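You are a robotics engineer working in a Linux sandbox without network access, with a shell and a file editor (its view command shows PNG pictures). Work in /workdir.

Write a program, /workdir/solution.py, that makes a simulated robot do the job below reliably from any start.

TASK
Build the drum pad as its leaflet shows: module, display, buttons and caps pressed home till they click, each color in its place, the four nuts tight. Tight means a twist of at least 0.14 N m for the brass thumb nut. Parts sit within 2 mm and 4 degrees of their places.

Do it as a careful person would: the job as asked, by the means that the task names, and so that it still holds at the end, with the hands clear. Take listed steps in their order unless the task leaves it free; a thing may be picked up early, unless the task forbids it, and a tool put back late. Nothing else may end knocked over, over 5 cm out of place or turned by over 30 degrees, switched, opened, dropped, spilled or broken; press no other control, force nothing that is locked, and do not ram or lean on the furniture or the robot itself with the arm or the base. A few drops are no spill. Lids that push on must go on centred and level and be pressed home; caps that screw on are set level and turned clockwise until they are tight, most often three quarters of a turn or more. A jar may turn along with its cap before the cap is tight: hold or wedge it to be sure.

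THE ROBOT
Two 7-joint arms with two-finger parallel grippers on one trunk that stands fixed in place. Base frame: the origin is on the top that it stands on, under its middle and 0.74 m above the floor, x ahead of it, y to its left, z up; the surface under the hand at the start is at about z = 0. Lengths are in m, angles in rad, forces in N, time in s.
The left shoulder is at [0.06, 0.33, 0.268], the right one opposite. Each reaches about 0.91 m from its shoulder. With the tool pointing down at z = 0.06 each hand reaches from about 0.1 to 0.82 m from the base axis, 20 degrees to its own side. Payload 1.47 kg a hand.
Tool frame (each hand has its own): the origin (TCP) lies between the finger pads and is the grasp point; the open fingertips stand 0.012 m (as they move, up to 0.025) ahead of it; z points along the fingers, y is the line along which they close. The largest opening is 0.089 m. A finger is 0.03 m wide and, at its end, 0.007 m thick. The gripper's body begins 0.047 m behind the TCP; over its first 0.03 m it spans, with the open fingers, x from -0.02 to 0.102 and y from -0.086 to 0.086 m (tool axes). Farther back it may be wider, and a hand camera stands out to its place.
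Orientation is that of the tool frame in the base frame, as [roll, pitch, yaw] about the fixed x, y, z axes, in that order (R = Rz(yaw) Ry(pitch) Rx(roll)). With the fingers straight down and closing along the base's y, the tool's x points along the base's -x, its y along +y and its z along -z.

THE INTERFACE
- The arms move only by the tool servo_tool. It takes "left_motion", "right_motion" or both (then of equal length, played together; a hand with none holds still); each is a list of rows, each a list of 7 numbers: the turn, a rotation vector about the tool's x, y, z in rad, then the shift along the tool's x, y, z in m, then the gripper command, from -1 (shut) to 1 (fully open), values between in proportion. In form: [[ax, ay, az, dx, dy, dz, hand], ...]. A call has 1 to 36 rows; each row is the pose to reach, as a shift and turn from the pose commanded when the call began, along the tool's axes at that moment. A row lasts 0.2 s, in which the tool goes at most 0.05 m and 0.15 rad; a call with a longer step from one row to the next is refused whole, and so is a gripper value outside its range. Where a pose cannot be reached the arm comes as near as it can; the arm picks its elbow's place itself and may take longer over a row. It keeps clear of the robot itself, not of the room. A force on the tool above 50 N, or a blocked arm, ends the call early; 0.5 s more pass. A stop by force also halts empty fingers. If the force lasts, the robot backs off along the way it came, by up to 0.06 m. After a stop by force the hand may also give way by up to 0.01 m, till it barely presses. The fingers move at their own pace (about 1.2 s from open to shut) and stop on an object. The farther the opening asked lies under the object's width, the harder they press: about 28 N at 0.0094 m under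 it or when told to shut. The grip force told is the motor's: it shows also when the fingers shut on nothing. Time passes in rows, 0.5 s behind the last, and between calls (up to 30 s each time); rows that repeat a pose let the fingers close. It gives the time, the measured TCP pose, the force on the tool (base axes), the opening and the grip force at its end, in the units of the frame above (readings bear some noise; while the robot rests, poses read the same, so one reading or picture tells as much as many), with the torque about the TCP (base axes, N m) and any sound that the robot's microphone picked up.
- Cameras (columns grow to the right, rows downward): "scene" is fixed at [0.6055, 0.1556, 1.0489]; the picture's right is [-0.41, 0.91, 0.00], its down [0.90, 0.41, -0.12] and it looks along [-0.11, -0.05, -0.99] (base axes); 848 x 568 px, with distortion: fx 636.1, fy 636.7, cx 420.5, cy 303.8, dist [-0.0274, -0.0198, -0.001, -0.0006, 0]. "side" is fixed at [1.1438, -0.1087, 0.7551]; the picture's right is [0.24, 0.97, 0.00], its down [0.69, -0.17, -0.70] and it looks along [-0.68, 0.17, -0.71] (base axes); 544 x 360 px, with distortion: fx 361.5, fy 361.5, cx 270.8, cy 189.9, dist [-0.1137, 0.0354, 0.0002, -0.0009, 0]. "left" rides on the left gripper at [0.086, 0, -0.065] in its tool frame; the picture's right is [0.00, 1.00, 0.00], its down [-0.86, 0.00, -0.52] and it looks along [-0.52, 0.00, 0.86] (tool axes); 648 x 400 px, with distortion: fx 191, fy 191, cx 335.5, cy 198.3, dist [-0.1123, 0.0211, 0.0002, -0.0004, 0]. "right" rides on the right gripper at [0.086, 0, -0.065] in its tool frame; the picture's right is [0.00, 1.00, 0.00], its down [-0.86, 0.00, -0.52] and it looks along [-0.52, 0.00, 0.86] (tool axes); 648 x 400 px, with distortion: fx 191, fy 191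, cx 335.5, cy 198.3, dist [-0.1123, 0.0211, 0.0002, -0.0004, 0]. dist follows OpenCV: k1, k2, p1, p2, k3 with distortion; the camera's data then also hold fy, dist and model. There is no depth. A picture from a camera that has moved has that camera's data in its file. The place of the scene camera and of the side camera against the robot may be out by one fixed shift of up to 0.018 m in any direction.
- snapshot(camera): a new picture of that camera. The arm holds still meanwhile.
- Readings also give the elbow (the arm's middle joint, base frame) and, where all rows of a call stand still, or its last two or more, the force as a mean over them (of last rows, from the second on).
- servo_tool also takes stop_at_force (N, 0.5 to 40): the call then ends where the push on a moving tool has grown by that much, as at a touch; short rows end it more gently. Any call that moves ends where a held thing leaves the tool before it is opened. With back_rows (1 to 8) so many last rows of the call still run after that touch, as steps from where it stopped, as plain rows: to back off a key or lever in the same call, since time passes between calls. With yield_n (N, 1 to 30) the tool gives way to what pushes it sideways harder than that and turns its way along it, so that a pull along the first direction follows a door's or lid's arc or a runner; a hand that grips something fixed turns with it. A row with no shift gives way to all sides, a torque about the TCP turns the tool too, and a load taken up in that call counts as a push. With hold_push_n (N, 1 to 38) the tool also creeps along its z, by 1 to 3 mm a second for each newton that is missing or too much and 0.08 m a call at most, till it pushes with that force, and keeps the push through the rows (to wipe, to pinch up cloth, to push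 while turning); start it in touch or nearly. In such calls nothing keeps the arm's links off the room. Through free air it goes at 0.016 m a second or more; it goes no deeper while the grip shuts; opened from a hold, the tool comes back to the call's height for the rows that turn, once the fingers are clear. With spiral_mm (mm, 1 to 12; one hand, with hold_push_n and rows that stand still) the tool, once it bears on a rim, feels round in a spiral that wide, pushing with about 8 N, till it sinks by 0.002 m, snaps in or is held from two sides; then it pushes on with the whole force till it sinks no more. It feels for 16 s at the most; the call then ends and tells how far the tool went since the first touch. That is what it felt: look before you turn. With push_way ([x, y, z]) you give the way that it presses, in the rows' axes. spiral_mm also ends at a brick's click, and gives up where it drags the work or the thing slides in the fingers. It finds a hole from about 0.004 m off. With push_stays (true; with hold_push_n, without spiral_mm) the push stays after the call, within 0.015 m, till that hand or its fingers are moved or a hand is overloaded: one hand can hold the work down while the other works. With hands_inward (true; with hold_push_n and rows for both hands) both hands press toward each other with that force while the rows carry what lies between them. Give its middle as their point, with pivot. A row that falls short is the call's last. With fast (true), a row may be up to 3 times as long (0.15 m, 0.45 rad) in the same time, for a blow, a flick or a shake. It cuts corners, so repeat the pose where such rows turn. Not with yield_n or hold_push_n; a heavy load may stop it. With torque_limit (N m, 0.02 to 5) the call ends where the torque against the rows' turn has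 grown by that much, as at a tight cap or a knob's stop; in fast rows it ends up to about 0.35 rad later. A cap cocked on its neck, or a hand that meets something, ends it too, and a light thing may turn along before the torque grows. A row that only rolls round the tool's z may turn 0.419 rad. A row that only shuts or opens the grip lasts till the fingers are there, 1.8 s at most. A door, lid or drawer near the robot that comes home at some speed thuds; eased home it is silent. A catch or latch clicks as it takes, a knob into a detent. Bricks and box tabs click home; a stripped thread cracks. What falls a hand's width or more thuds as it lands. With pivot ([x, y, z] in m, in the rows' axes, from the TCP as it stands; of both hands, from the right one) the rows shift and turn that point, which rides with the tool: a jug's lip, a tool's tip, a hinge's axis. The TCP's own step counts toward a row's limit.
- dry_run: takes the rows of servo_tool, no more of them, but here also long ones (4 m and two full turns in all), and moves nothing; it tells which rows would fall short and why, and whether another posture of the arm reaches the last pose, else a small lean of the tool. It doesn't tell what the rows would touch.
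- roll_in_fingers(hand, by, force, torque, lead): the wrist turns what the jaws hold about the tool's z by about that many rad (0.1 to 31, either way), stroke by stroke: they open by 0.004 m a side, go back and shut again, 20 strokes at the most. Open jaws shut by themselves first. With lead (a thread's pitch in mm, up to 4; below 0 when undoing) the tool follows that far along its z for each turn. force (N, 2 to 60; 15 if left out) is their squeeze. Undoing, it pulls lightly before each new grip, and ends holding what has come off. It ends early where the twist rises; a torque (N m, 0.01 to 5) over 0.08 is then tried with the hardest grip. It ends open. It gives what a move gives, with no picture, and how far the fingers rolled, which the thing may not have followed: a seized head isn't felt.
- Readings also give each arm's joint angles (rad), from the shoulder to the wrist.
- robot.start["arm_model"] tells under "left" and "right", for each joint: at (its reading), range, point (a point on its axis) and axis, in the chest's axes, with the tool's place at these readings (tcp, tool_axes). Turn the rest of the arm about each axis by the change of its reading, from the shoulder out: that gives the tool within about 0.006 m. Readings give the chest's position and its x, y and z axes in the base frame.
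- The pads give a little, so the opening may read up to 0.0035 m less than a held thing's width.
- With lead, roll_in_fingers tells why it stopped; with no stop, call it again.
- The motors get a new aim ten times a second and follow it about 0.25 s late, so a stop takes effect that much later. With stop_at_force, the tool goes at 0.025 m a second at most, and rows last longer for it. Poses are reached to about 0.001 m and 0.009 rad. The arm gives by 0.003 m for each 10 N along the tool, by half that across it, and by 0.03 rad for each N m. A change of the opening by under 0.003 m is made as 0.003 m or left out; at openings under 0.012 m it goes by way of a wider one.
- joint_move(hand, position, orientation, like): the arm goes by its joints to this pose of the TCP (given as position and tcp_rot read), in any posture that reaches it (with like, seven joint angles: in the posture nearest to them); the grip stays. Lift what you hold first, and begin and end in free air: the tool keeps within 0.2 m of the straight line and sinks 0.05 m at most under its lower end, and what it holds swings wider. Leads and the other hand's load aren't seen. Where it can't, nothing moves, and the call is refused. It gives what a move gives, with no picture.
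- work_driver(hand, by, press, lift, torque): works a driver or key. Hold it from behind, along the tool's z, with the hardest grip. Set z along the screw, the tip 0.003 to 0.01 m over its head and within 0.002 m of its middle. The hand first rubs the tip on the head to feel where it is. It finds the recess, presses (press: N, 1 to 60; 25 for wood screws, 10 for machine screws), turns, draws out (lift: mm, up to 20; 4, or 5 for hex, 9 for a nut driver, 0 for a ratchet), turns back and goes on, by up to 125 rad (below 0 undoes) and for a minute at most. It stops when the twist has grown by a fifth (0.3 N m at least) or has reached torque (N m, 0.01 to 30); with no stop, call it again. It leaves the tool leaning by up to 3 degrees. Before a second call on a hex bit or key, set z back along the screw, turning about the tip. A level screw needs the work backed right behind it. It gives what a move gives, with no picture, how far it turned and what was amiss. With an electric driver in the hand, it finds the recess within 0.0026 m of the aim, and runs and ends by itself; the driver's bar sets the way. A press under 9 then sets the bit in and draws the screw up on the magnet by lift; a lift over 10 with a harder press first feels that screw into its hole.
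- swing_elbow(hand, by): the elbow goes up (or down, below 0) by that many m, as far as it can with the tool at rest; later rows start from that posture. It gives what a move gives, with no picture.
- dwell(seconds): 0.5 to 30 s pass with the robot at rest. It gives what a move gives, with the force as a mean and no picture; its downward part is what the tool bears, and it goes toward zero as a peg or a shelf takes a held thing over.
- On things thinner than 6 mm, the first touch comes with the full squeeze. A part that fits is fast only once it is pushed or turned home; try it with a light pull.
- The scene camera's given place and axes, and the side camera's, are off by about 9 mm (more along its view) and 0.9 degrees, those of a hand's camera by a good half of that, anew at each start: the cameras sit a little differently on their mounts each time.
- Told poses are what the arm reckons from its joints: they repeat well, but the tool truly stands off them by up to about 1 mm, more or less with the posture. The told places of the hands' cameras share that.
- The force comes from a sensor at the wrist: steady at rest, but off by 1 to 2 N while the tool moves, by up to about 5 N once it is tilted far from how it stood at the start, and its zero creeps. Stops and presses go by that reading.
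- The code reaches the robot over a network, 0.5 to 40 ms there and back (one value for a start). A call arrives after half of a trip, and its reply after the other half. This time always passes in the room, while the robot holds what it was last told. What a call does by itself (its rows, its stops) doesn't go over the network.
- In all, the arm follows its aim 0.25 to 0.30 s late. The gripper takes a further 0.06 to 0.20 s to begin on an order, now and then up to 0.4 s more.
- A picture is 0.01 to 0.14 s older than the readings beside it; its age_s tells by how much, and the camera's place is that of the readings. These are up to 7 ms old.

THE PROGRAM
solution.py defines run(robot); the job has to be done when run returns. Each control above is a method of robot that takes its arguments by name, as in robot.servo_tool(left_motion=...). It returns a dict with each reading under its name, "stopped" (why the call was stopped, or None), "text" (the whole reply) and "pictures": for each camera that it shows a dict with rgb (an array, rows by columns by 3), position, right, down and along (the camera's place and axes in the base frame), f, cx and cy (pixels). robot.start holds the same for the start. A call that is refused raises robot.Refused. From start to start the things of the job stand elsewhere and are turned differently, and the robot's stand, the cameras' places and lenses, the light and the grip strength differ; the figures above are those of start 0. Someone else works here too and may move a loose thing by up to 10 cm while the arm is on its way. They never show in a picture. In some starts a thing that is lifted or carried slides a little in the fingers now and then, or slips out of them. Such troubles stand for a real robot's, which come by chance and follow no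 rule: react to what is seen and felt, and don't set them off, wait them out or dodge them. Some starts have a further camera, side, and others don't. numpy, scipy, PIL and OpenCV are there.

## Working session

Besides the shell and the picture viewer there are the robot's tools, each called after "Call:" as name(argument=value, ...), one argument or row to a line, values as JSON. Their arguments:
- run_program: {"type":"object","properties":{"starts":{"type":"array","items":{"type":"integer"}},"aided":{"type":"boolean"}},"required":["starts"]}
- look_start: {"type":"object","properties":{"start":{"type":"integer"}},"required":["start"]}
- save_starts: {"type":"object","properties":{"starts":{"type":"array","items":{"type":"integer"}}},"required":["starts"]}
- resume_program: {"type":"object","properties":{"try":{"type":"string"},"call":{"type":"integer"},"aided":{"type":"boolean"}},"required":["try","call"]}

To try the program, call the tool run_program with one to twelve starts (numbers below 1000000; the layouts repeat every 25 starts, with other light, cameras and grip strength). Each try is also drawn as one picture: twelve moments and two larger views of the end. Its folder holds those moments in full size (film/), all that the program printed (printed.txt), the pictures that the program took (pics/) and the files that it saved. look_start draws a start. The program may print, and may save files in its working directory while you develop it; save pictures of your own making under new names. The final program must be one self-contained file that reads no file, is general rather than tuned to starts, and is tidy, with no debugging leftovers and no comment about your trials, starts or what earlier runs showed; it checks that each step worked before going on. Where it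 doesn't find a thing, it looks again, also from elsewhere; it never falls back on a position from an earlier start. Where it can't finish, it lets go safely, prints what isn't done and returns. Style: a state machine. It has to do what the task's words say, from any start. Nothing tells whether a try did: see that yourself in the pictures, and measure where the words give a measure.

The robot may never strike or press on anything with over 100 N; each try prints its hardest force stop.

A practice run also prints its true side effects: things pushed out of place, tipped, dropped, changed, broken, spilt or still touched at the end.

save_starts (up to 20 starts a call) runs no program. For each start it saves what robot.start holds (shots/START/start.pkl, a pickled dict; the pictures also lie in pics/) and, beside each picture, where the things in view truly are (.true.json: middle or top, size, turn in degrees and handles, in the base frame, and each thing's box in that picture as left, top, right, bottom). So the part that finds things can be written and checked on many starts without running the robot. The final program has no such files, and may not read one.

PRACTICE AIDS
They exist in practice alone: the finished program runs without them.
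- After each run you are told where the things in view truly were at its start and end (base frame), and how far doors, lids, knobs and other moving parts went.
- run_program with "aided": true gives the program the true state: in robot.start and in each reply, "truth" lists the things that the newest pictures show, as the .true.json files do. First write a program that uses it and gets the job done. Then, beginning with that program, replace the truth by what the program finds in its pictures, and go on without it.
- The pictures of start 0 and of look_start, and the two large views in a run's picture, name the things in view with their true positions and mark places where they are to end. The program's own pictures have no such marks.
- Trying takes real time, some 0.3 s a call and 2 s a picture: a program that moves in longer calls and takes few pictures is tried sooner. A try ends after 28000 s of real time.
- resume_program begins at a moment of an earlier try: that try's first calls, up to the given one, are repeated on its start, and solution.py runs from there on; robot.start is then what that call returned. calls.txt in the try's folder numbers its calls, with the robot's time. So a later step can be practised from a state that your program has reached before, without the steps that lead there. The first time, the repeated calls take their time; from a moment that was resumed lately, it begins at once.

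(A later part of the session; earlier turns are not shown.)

View /workdir/v/a.png

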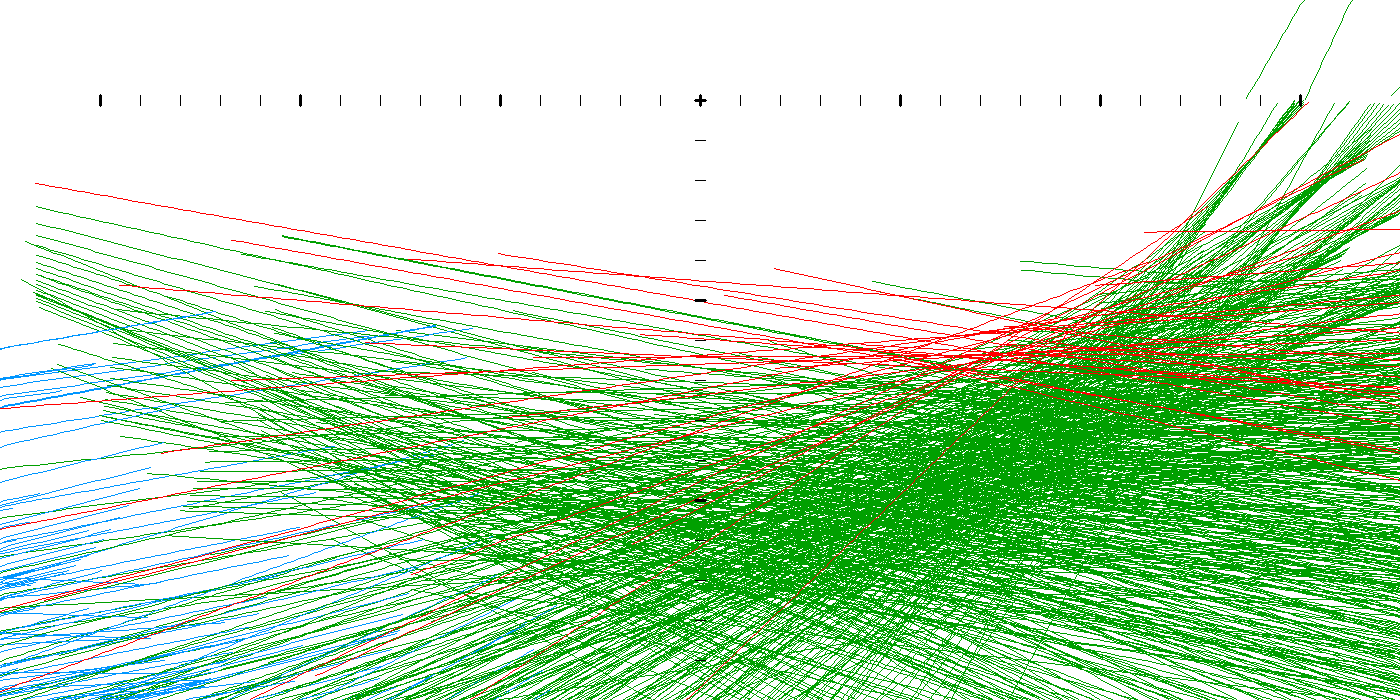

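```bash
cd /workdir; ls; cat build.sh; wc -l src/*.py; cat src/a_geometry.py src/b_kit.py
```

```text
base.py
build.sh
cal.py
dev.py
e1.py
fitdev.py
leaf.pkl
lib.py
out.txt
par1.pkl
pics
rec.py
runs
shots
solution.py
src
start0
t.py
t2.py
t3.py
truth.py
v
vis.py
#!/bin/bash
# ./build.sh [extra.py ...] -> solution.py ; always also lib.py
cd /workdir; cat src/*.py > lib.py; cat lib.py "$@" > solution.py
  158 src/a_geometry.py
   94 src/b_kit.py
  209 src/c_view.py
  180 src/d_arm.py
  641 total
"""Builds the drum pad kit in the order of its leaflet.

The hand cameras are calibrated on the kit itself. Every part is found by fitting its shape to
the pictures, stood upright if it lies, taken from above and fitted to its seat under force
control. A state machine (class Job) drives the work and checks each step before the next.
"""
import itertools

import cv2
import numpy as np
from scipy import ndimage
from scipy.spatial.transform import Rotation

# ------------------------------------------------------------------------------------------------
# Geometry
# ------------------------------------------------------------------------------------------------

MM = 0.001
DEG = np.pi / 180
UP = np.array([0.0, 0.0, 1.0])
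FLIP = np.diag([1.0, -1.0, -1.0])


def turn(vector):
    return cv2.Rodrigues(np.asarray(vector, float))[0]


def turn_vector(matrix):
    return Rotation.from_matrix(matrix).as_rotvec()


def unit(vector):
    return vector / (np.linalg.norm(vector, axis=-1, keepdims=True) + 1e-12)


def wrap(angle):
    return (angle + np.pi) % (2 * np.pi) - np.pi


def heading(vector):
    return float(np.arctan2(vector[1], vector[0]))


def level(angle):
    return np.array([np.cos(angle), np.sin(angle), 0.0])


def apart(a, b):
    """Level distance between two points."""
    return float(np.hypot(a[0] - b[0], a[1] - b[1]))


def pointing(yaw, lean=0.0, roll=0.0):
    """Tool axes with the fingers down, the camera's side toward yaw and raised by lean."""
    return turn(UP * yaw) @ FLIP @ turn([0, lean, 0]) @ turn([roll, 0, 0])


def pointing_angles(axes):
    yaw, pitch, roll = Rotation.from_matrix(axes @ FLIP).as_euler("ZYX")
    return np.array([yaw, -pitch, roll])


class Pose:
    """A place p and axes R. Called with points in its own frame, it gives them in the parent's."""

    def __init__(self, p=(0, 0, 0), R=np.eye(3)):
        self.p, self.R = np.array(p, float), np.array(R, float)

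    @staticmethod
    def flat(p, yaw):
        return Pose(p, turn(UP * yaw))

    def __call__(self, points):
        return np.asarray(points, float) @ self.R.T + self.p

    def __mul__(self, other):
        return Pose(self(other.p), self.R @ other.R)

    def local(self, points):
        return (np.asarray(points, float) - self.p) @ self.R

    def inverse(self):
        return Pose(-self.p @ self.R, self.R.T)

    def shifted(self, by):
        return Pose(self.p + by, self.R)

    def raised(self, by):
        return self.shifted(UP * by)

    def at_height(self, z):
        return self.raised(z - self.p[2])

    def nudged(self, step):
        """Shifted by step[:3] and turned about its origin by step[3:], in the parent's axes."""
        return Pose(self.p + step[:3], turn(step[3:]) @ self.R)

    @property
    def yaw(self):
        return heading(self.R[:, 0])

    @property
    def axis(self):
        return self.R[:, 2]

    @property
    def tilt(self):
        return float(np.arccos(np.clip(self.R[2, 2], -1, 1)))


def ring(u, v, z, radius, count):
    """Samples of a level circle given in mm: rows of a point (m) and the tangent there."""
    a = (np.arange(count) + 0.5) * 2 * np.pi / count
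    points = np.c_[u + radius * np.cos(a), v + radius * np.sin(a), np.full(count, z)]
    return np.c_[points * MM, -np.sin(a), np.cos(a), np.zeros(count)]


def line(start, end, count):
    """Samples of a straight edge given in mm, in the form of ring()."""
    start, end = np.array(start, float), np.array(end, float)
    share = (np.arange(count)[:, None] + 1) / (count + 1)
    return np.c_[(start + share * (end - start)) * MM, np.tile(unit(end - start), (count, 1))]


def frame(u, v, z, width, depth, across, along):
    """Samples of a level rectangle given in mm, in the form of ring()."""
    corners = [(u + i * width / 2, v + j * depth / 2, z)
               for i, j in ((-1, -1), (1, -1), (1, 1), (-1, 1))]
    return np.vstack([line(corners[k], corners[(k + 1) % 4], (across, along)[k % 2])
                      for k in range(4)])


def placed(edges, pose):
    return np.c_[pose(edges[:, :3]), edges[:, 3:] @ pose.R.T]


def box_points(low, high, spacing):
    """Points on the faces of a box."""
    ticks = [np.linspace(a, b, max(2, int(np.ceil(abs(b - a) / spacing)) + 1))
             for a, b in zip(low, high)]
    grid = np.stack(np.meshgrid(*ticks, indexing="ij"), -1).reshape(-1, 3)
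    return grid[(np.isclose(grid, low) | np.isclose(grid, high)).any(1)]


def least_squares(residuals, count, firmness, noise, rounds=4):
    """Robust Gauss-Newton from zero. firmness(x) gives further residuals, which are trusted."""
    x = np.zeros(count)
    for _ in range(rounds):
        r, prior = residuals(x), firmness(x)
        steps = x + 1e-5 * np.eye(count)
        slope = np.stack([residuals(s) - r for s in steps], 1) / 1e-5
        hold = np.stack([firmness(s) - prior for s in steps], 1) / 1e-5
        weight = 1 / (1 + (r / noise) ** 2)
        normal = slope.T @ (slope * weight[:, None]) + hold.T @ hold + 1e-3 * np.eye(count)
        x = x - np.linalg.solve(normal, slope.T @ (r * weight) + hold.T @ prior)
    return x


# ------------------------------------------------------------------------------------------------
# The kit. Its frames have u to the right and v upward in the leaflet's view from above.
# ------------------------------------------------------------------------------------------------

MAT = 9 * MM
BUTTON_HOLES = [(u, v) for v in (-8, -50) for u in (-72, -24, 24, 72)]
SHAFTS = [(u, 52) for u in (-72, -38, 38, 72)]
STUDS = [(-100, -72), (100, 72), (100, -72), (-100, 72)]
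PINS = [(-48, -29), (48, -29), (78, 19)]


def is_purple(rgb):
    r, g, b = np.moveaxis(rgb, -1, 0)
    return ((b > 1.25 * g + 6) & (r > 1.05 * g + 3) & (b > r)).astype(np.float32)


def is_green(rgb):
    r, g, b = np.moveaxis(rgb, -1, 0)
    return ((g > 1.25 * r + 4) & (g > 1.1 * b + 4)).astype(np.float32)


def is_charcoal(rgb):
    r, g, b = np.moveaxis(rgb, -1, 0)
    return ((np.ptp(rgb, axis=-1) < 0.3 * g + 6) & (g < 135)).astype(np.float32)


class Panel:
    """One of the three large things. Its origin is the middle of its top, which rests at rest."""

    def __init__(self, size, rest, tint, face, edges):
        self.size, self.rest, self.tint = np.array(size) * MM, rest * MM, tint
        self.face, self.edges = np.vstack(face)[:, :3], np.vstack(edges)


PANELS = {
    "case": Panel(
        (220, 164), 49, is_purple, [frame(0, 0, 0, 195, 140, 6, 5)],
        [frame(0, 0, 0, 219.7, 163.6, 18, 14), frame(0, 0, 0, 212.1, 156, 14, 10),
         frame(0, 0, -30.6, 148.9, 99.4, 14, 10)]
        + [ring(u, v, -28, 4.6, 8) for u, v in PINS]),
    "board": Panel(
        (180, 132), 25, is_green, [frame(0, 0, 0, 165, 70, 6, 3), frame(0, -10, 0, 90, 40, 3, 1)],
        [frame(0, 0, 0, 179.4, 131.4, 16, 12)]
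        + [frame(u + side, v, 0, 6.6, 10.6, 1, 2) for u, v in BUTTON_HOLES for side in (-5, 5)]
        + [ring(u, v, 0, 2.5, 6) for u, v in PINS]),
    "plate": Panel(
        (220, 164), 27, is_charcoal, [frame(0, 0, 0, 195, 150, 6, 5), frame(0, 0, 0, 100, 55, 4, 0)],
        [frame(0, 0, 0, 219.6, 163.6, 16, 12), ring(0, 52, 0, 16.6, 20)]
        + [ring(u, v, 0, 12.1, 14) for u, v in BUTTON_HOLES]
        + [ring(u, v, 0, 4.7, 6) for u, v in SHAFTS]),
}


# ------------------------------------------------------------------------------------------------
# The hand
# ------------------------------------------------------------------------------------------------

FULL_OPENING = 0.089
PAD = 15 * MM
MOUNT = Pose((0.0863, 0, -0.065), np.array([[0, 1, 0], [-0.85574, 0, -0.5174],
                                            [-0.5174, 0, 0.85574]]).T)
MOUNT_SPREAD = np.array([0.004, 0.004, 0.004, 0.01, 0.01, 0.01, 0.001])
FINGERTIPS = np.vstack([edge for side in (-1, 1) for edge in (
    line((15, side * 46, 10.8), (15, side * 51.3, 10.8), 2),
    line((15, side * 51.6, 10), (15, side * 51.6, -5), 4),
    line((10, side * 44.35, 10.3), (-15, side * 44.35, 10.3), 4),
    line((-15, side * 44.35, 8), (-15, side * 44.35, -15), 4))])


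def tip_lead(opening):
    """How far the fingertips stand ahead of the TCP."""
    return float(np.interp(opening / MM, [0, 20, 30, 45, 60, 75, 89],
                           [24.4, 25.4, 25.1, 23.5, 21, 17.3, 12.5])) * MM


def hand_boxes(opening):
    """The hand as boxes in the tool frame: pads, fingers, links, palm, camera, body and wrist."""
    inner, tip = opening / 2 / MM, tip_lead(opening) / MM
    halves = [((-15, inner, tip - 19), (15, inner + 6.5, tip)),
              ((-16, inner, tip - 40), (16, inner + 12, tip - 19)),
              ((-18, inner, -47), (18, inner + 34, tip - 44))]
    boxes = [((x0, side * y0, z0), (x1, side * y1, z1))
             for (x0, y0, z0), (x1, y1, z1) in halves for side in (-1, 1)]
    boxes += [((-21, -66 - inner / 2, -80), (21, 66 + inner / 2, -47)),
              ((66, -22, -95), (103, 22, -47)),
              ((-38, -60, -150), (38, 60, -80))]
    return np.array(boxes) * MM


def hand_corners(opening):
    boxes = hand_boxes(opening)
    return np.vstack([boxes[:, pick, (0, 1, 2)] for pick in itertools.product((0, 1), repeat=3)])
```

```bash
cd /workdir; cat src/c_view.py src/d_arm.py
```

```text
# ------------------------------------------------------------------------------------------------
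# Pictures
# ------------------------------------------------------------------------------------------------

class View:
    """A picture with its camera. A hand camera's place follows from the tool's and its mount."""

    def __init__(self, picture, arm=None):
        self.rgb = np.asarray(picture["rgb"], np.float32)
        self.focus = np.array([picture["f"], picture.get("fy", picture["f"])])
        self.middle = np.array([picture["cx"], picture["cy"]])
        self.lens = np.array(picture.get("dist", np.zeros(5)), float)
        self.told = Pose(picture["position"],
                         np.stack([picture[k] for k in ("right", "down", "along")], 1))
        self.arm, self.reading = arm, arm.reading if arm else None
        self.boxes = hand_boxes(arm.opening)[:7] if arm else []
        self.mask_hand()

    def mask_hand(self):
        clear = np.ones(self.rgb.shape[:2], np.uint8)
        for low, high in self.boxes:
            corners = self.project(self.tool(box_points(low, high, 0.02)))
            cv2.fillConvexPoly(clear, cv2.convexHull(corners.astype(np.int32)), 0)
        self.clear = cv2.erode(clear, np.ones((5, 5)), borderValue=0)

    @property
    def tool(self):
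        return self.reading.shifted(self.arm.bias)

    @property
    def camera(self):
        return self.tool * self.arm.mount if self.arm else self.told

    def project(self, points, camera=None):
        local = (camera or self.camera).local(points)
        flat = local[..., :2] / np.maximum(local[..., 2:], 1e-3)
        flat = flat / np.maximum(np.linalg.norm(flat, axis=-1, keepdims=True) / 3, 1)
        return self._distort(flat) * self.focus + self.middle

    def _distort(self, flat):
        k1, k2, p1, p2, k3 = self.lens
        x, y = flat[..., 0], flat[..., 1]
        r2 = x * x + y * y
        gain = 1 + r2 * (k1 + r2 * (k2 + r2 * k3))
        return np.stack([x * gain + 2 * p1 * x * y + p2 * (r2 + 2 * x * x),
                         y * gain + 2 * p2 * x * y + p1 * (r2 + 2 * y * y)], -1)

    def sample(self, pixels, layer=None):
        """Values of the picture, or of a layer of its size, at pixels of any shape."""
        layer = self.rgb if layer is None else layer
        flat = np.asarray(pixels, np.float32).reshape(-1, 2)
        padded = np.resize(flat, (len(flat) // 512 + 1, 512, 2))
        values = cv2.remap(layer, padded, None, cv2.INTER_LINEAR)
        values = values.reshape(-1, *layer.shape[2:])[:len(flat)]
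        return values.reshape(np.shape(pixels)[:-1] + layer.shape[2:])

    def sees(self, points):
        """Whether points lie in the useful part of the picture and not behind the hand."""
        ahead = unit(self.camera.local(points))[..., 2] > 0.52
        return ahead & (self.sample(self.project(points), self.clear) > 0)

    def trace(self, edges, reach, masked=True):
        """For edge samples, the nearby picture edge: its pixel, the normal, whether it's found."""
        points = edges[:, :3]
        pixels = self.project(points)
        along = unit(self.project(points + edges[:, 3:] * 1e-4) - pixels)
        normal = along[:, ::-1] * [1, -1]
        steps = np.arange(-reach - 1, reach + 1.01, 0.5)
        comb = pixels[:, None] + steps[:, None] * normal[:, None]
        profile = sum(self.sample(comb + k * along[:, None]) for k in (-1, 0, 1)) / 3
        slope = np.linalg.norm(profile[:, 2:] - profile[:, :-2], axis=2)
        steps = steps[2:-2]
        before, here, after = slope[:, :-2], slope[:, 1:-1], slope[:, 2:]
        merit = here * (here >= before) * (here >= after) * np.exp(-0.5 * (steps / reach) ** 2)
        best = (np.arange(len(points)), merit.argmax(1))
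        bend = np.minimum(before[best] - 2 * here[best] + after[best], -1e-3)
        offset = steps[best[1]] + np.clip(0.25 * (before[best] - after[best]) / bend, -0.5, 0.5)
        found = (merit[best] > 3.5) & (self.sees(points) | (not masked))
        return pixels + offset[:, None] * normal, normal, found


def ground_grid(centre, half, cell, z):
    """Points of a level square grid; x grows with the columns and y with the rows."""
    ticks = np.arange(-int(half / cell), int(half / cell) + 1) * cell
    x, y = np.meshgrid(centre[0] + ticks, centre[1] + ticks)
    return np.stack([x, y, np.full_like(x, z)], -1)


def edge_field(view, grid):
    """Edges of the picture laid onto a grid, as cosine and sine of twice their direction."""
    top = view.sample(view.project(grid))
    top = np.log(cv2.GaussianBlur(top, (0, 0), 0.7) + 25)
    dx, dy = (cv2.Sobel(top, -1, *order, scale=1 / 8) for order in ((1, 0), (0, 1)))
    field = np.stack([(dy * dy - dx * dx).sum(2), -2 * (dx * dy).sum(2)], -1)
    field /= np.linalg.norm(field, axis=2, keepdims=True) + 0.05 ** 2
    seen = cv2.erode(view.sees(grid).astype(np.uint8), np.ones((3, 3)))
    return cv2.GaussianBlur(field * seen[..., None], (0, 0), 0.7)


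def search_panel(panel, view, centre, radius, yaws, cell):
    """The level pose within radius of centre, at one of yaws, that suits the picture best."""
    margin = int(np.hypot(*panel.size) / 2 / cell) + 2
    half = (int(radius / cell) + margin + 0.5) * cell
    layers = [(edge_field(view, ground_grid(centre, half, cell, panel.rest + z)),
               panel.edges[np.isclose(panel.edges[:, 2], z)]) for z in np.unique(panel.edges[:, 2])]
    grid = ground_grid(centre, half, cell, panel.rest)
    tint = np.where(view.sees(grid), panel.tint(view.sample(view.project(grid))), 0.3)
    size = len(grid) - 2 * margin

    def gathered(layer, points, pose):
        cells = np.round(pose(points)[:, :2] / cell).astype(int) + margin
        return (layer[row:row + size, column:column + size] for column, row in cells)

    best, best_score = None, -np.inf
    for yaw in yaws:
        pose = Pose.flat((0, 0, 0), yaw)
        score = 0
        for field, edges in layers:
            double = 2 * (np.arctan2(edges[:, 4], edges[:, 3]) + yaw)
            ways = np.c_[np.cos(double), np.sin(double)].astype(np.float32)
            for patch, way in zip(gathered(field, edges[:, :3], pose), ways):
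                score = score + patch[..., 0] * way[0] + patch[..., 1] * way[1]
        share = sum(gathered(tint, panel.face, pose)) / len(panel.face)
        score = score / len(panel.edges) * (0.2 + share)
        row, column = np.unravel_index(score.argmax(), score.shape)
        if score[row, column] > best_score:
            best, best_score = Pose.flat(grid[row + margin, column + margin], yaw), score.max()
    return best


def edge_misfit(view, points, traced, camera=None):
    pixels, normal, found = traced
    return ((view.project(points, camera) - pixels) * normal).sum(1)[found]


LEVEL = np.array([0.02, 0.02, 1e-5, 1e-5, 1e-5, 0.2])
LOOSE = np.array([0.02, 0.02, 0.005, 0.05, 0.05, 0.2])


def fit_edges(edges, pose, views, freedom=LEVEL, reaches=(4, 2.5, 1.5, 1.5)):
    """Fits a pose to the pictures' edges. Gives it and the share of seen edges that agree."""
    start = pose
    for reach in reaches:
        traced = [view.trace(placed(edges, pose), reach) for view in views]
        moved = np.r_[pose.p - start.p, turn_vector(pose.R @ start.R.T)]

        def residuals(step):
            points = pose.nudged(step)(edges[:, :3])
            return np.concatenate([edge_misfit(v, points, t) for v, t in zip(views, traced)])

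        step = least_squares(residuals, 6, lambda s: (moved + s) / freedom, 0.2 + reach / 5, 3)
        agree = (np.abs(residuals(step)) < 0.8).sum()
        pose = pose.nudged(step)
    seen = sum(view.sees(pose(edges[:, :3])).sum() for view in views)
    return pose, agree / max(seen, 0.25 * len(edges))


def find_panel(name, view, near, radius=0.05):
    """A panel's pose in one close picture and the share of its edges that agree."""
    panel = PANELS[name]
    yaws = near.yaw + np.arange(-6, 7, 1.5) * DEG
    return fit_edges(panel.edges, search_panel(panel, view, near.p, radius, yaws, 2 * MM), [view],
                     LOOSE, (5, 3, 2, 1.5))


def adjust(arm, panels, traces, tips, noise):
    """One fit of mount, arm height and panels to traced edges. Gives the panels and the misfit."""
    off = np.r_[arm.mount.p - MOUNT.p, turn_vector(arm.mount.R @ MOUNT.R.T), arm.bias[2]]

    def unpack(x):
        return arm.mount.nudged(x[:6]), UP * x[6], {
            name: panels[name].nudged(np.r_[step[:2], 0, 0, 0, step[2]])
            for name, step in zip(panels, x[7:].reshape(-1, 3))}

    def residuals(x):
        mount, rise, poses = unpack(x)
        points = {name: pose(PANELS[name].edges[:, :3]) - rise for name, pose in poses.items()}
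        return np.concatenate(
            [edge_misfit(v, points[name], t, v.tool * mount) for v, name, t in traces]
            + [edge_misfit(v, v.tool(FINGERTIPS[:, :3]), t, v.tool * mount) for v, t in tips])

    x = least_squares(residuals, 7 + 3 * len(panels), lambda x: (off + x[:7]) / MOUNT_SPREAD, noise)
    misfit = np.median(np.abs(residuals(x)))
    arm.mount, rise, panels = unpack(x)
    arm.bias = arm.bias + rise
    return panels, misfit


def calibrate(arm, views, shown, panels):
    """Calibrates a hand's camera on its views, of which each shows the named panel well or None."""
    traces = []
    for view, name in zip(views, shown):
        pose, share = find_panel(name, view, panels[name]) if name else (None, 0)
        if share > 0.45:
            traces.append((view, name, view.trace(placed(PANELS[name].edges, pose), 1.5)))
    if len(traces) < 2:
        return panels, np.inf
    panels, misfit = adjust(arm, {name: panels[name] for _, name, _ in traces}, traces, [], 5)
    for reach in (3, 2, 1.5):
        for view in views:
            view.mask_hand()
        traces = [(view, name, view.trace(placed(PANELS[name].edges, pose), reach))
                  for view in views for name, pose in panels.items()]
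        tips = [(view, view.trace(placed(FINGERTIPS, view.tool), reach, False)) for view in views]
        panels, misfit = adjust(arm, panels, [t for t in traces if t[2][2].sum() > 20], tips,
                                0.2 + reach / 5)
    return panels, misfit


# ------------------------------------------------------------------------------------------------
# The arms
# ------------------------------------------------------------------------------------------------

WRIST = np.array([0, 0, -0.25])
CRUISE = 0.088
BRISK = (0.08, 0.3)
STEADY = (0.03, 0.14)


class Arm:
    """One arm: its readings, the pose last commanded (aim), its kinematics and its moves."""

    def __init__(self, robot, side):
        self.robot, self.side = robot, side
        chest = Pose(robot.start["chest position"], np.transpose(robot.start["chest axes"]))
        model = robot.start["arm_model"][side]
        self.zero, self.limits = np.array(model["at"]), np.array(model["range"])
        self.pivots, self.hinges = chest(model["point"]), unit(model["axis"] @ chest.R.T)
        tool_axes = turn(turn_vector(np.transpose(model["tool_axes"])))
        self.tool = chest * Pose(model["tcp"], tool_axes)
        self.shoulder = self.pivots[0]
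        outward = np.sign(self.shoulder[1]) * 25 * DEG
        self.home = Pose(self.shoulder + 0.27 * level(outward), pointing(outward)).at_height(0.36)
        self.mount, self.grip, self.load = MOUNT, FULL_OPENING, np.zeros((0, 3))
        self.bias = np.zeros(3)
        self.read(robot.start)
        self.aim = self.pose

    def read(self, reply):
        def value(name):
            return np.array(reply[f"{self.side}_{name}"], float)

        axes = Rotation.from_euler("xyz", value("tcp_rot")).as_matrix()
        self.reading = Pose(value("position"), axes)
        self.joints, self.opening = value("joint angles"), float(value("gripper_width"))
        self.force, self.torque = value("ft_force"), value("ft_torque")
        return reply

    @property
    def pose(self):
        return self.reading.shifted(self.bias)

    def look(self):
        return View(self.robot.snapshot(camera=self.side)["pictures"][self.side], self)

    def azimuth(self, point):
        return heading(point - self.shoulder)

    def forward(self, joints):
        """The tool's pose and the Jacobian at these joint angles."""
        link, points, axes = Pose(), [], []
        for pivot, hinge, angle in zip(self.pivots, self.hinges, joints - self.zero):
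            points.append(link(pivot))
            axes.append(link.R @ hinge)
            rotation = turn(hinge * angle)
            link = link * Pose(pivot - rotation @ pivot, rotation)
        tool = link * self.tool
        return tool, np.c_[np.cross(axes, tool.p - np.array(points)), axes].T

    def posture(self, pose):
        """The joint angles with the elbow high that reach pose with some to spare, or None."""
        yaw, lean, roll = pointing_angles(pose.R)
        wrist = pose(WRIST)
        azimuth = self.azimuth(wrist)
        joints = np.array([azimuth * np.sign(self.hinges[0, 2]), 0, 0, 1.6, 0, np.pi - 1.6,
                           wrap(yaw - azimuth) * np.sign(self.hinges[6, 2])])
        free = [0, 1, 3, 4, 5, 6]
        for share in np.minimum(np.arange(16) / 7, 1):
            axes = pointing(yaw, lean * share, roll * share)
            tool, jacobian = self.forward(joints)
            error = np.r_[wrist - axes @ WRIST - tool.p, turn_vector(axes @ tool.R.T)]
            if share == 1 and np.abs(error).max() < 0.001:
                spare = np.minimum(joints - self.limits[:, 0], self.limits[:, 1] - joints)
                return joints if spare.min() > 0.12 and joints[5] > 0.25 else None
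            slope = jacobian[:, free]
            step = np.linalg.solve(slope.T @ slope + 1e-4 * np.eye(6), slope.T @ error)
            joints[free] += step / max(1, np.abs(step).max() / 0.5)
        return None

    def play(self, poses, **options):
        """Runs through poses, one a row. Gives the robot's reply."""
        command = float(np.clip(2 * self.grip / FULL_OPENING - 1, -1, 1))
        for first in range(0, len(poses), 36):
            rows, last = [], np.zeros(3)
            for pose in poses[first:first + 36]:
                vector = turn_vector(self.aim.R.T @ pose.R)
                last = min(vector, vector - 2 * np.pi * unit(vector),
                           key=lambda v: np.linalg.norm(v - last))
                rows.append([*map(float, last), *map(float, self.aim.local(pose.p)), command])
            reply = self.read(self.robot.servo_tool(**{f"{self.side}_motion": rows}, **options))
            self.aim = pose
            if reply["stopped"] or "hold_push_n" in options:
                self.aim = self.pose
                break
        return reply

    def spaced(self, poses, pace):
        """Picks rows from a finely sampled path, evenly and no farther apart than pace allows."""
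        poses = [self.aim] + poses
        steps = [max(np.linalg.norm(b.p - a.p) / pace[0],
                     np.linalg.norm(turn_vector(a.R.T @ b.R)) / pace[1])
                 for a, b in zip(poses, poses[1:])]
        gone = np.r_[0, np.cumsum(np.array(steps) + 1e-9)]
        rows = []
        for mark in np.linspace(0, gone[-1], int(np.ceil(gone[-1])) + 1)[1:]:
            k = min(np.searchsorted(gone, mark), len(steps)) - 1
            a, b, share = poses[k], poses[k + 1], (mark - gone[k]) / (gone[k + 1] - gone[k])
            rows.append(a.nudged(share * np.r_[b.p - a.p, turn_vector(b.R @ a.R.T)]))
        return rows

    def move(self, goal, pace=STEADY, **options):
        """A short, straight move."""
        return self.play(self.spaced([goal], pace), **options)

    def lowest(self, axes):
        """How far the hand and what it holds reach below the TCP with these tool axes."""
        points = np.vstack([hand_corners(min(self.opening, self.grip)), self.load])
        return -float((points @ axes[2]).min())

    def polar(self, pose):
        """The wrist's radius and azimuth about the shoulder, and the tool's angles from there."""
        azimuth = self.azimuth(pose(WRIST))
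        yaw, lean, roll = pointing_angles(pose.R)
        return apart(pose(WRIST), self.shoulder), azimuth, wrap(yaw - azimuth), lean, roll

    def travel(self, goal, opening=None, floor=CRUISE):
        """Goes up, across with nothing lower than floor, and down to goal. True if it got there."""
        if opening is not None:
            self.grip = opening
        start = self.aim
        ends = np.array([self.polar(pose) for pose in (start, goal)])
        twist = self.joints[6] * np.sign(self.hinges[6, 2])
        ends[0, 2] = twist + wrap(ends[0, 2] - twist)
        high, low = sorted((start.p[2], goal.p[2]), reverse=True)
        path = []
        for share in np.linspace(0, 1, 13):
            radius, azimuth, yaw, lean, roll = ends[0] + share * (ends[1] - ends[0])
            axes = pointing(azimuth + yaw, lean, roll)
            pose = Pose(self.shoulder + radius * level(azimuth) - axes @ WRIST, axes)
            fall = share if start.p[2] > goal.p[2] else 1 - share
            path.append(pose.at_height(max(high - (high - low) * fall ** 2,
                                           floor + self.lowest(axes))))
        rows = self.spaced(path + [goal], BRISK)
        reply = self.play(rows + [goal], fast=True)
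        there = (not reply["stopped"] and np.linalg.norm(self.pose.p - goal.p) < 0.004
                 and np.linalg.norm(turn_vector(self.pose.R.T @ goal.R)) < 0.04)
        if not there:
            self.aim = self.pose
        if abs(self.joints[2] * np.sin(self.joints[1])) > 0.45:
            self.read(self.robot.swing_elbow(hand=self.side, by=0.3))
        return there

    def settle(self, goal, within=0.3 * MM):
        """Goes to goal and takes out what the readings show to be left."""
        self.move(Pose(goal.p, goal.R))
        for _ in range(2):
            if np.linalg.norm(goal.p - self.pose.p) > within:
                self.move(self.aim.shifted(goal.p - self.pose.p))

    def open_to(self, opening):
        self.grip = opening
        return self.play([self.aim])

    def park(self):
        if np.linalg.norm(self.pose.p - self.home.p) > 0.02:
            self.travel(self.home, FULL_OPENING)

    def camera_over(self, point, height, yaw):
        """A pose in reach with the camera at height and point in the free part of its picture."""
        for lean, ahead in ((0, 0.25), (15, 0.1), (30, -0.1), (35, -0.5), (0, 0.7)):
            tool = Pose(R=pointing(yaw, lean * DEG))
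            camera = np.r_[point[:2], height] + ahead * (height - point[2]) * level(yaw)
            pose = tool.shifted(camera - tool(MOUNT.p))
            joints = self.posture(pose)
            if joints is not None and -0.9 < joints[1] < 0.75:
                return pose
        return None
```

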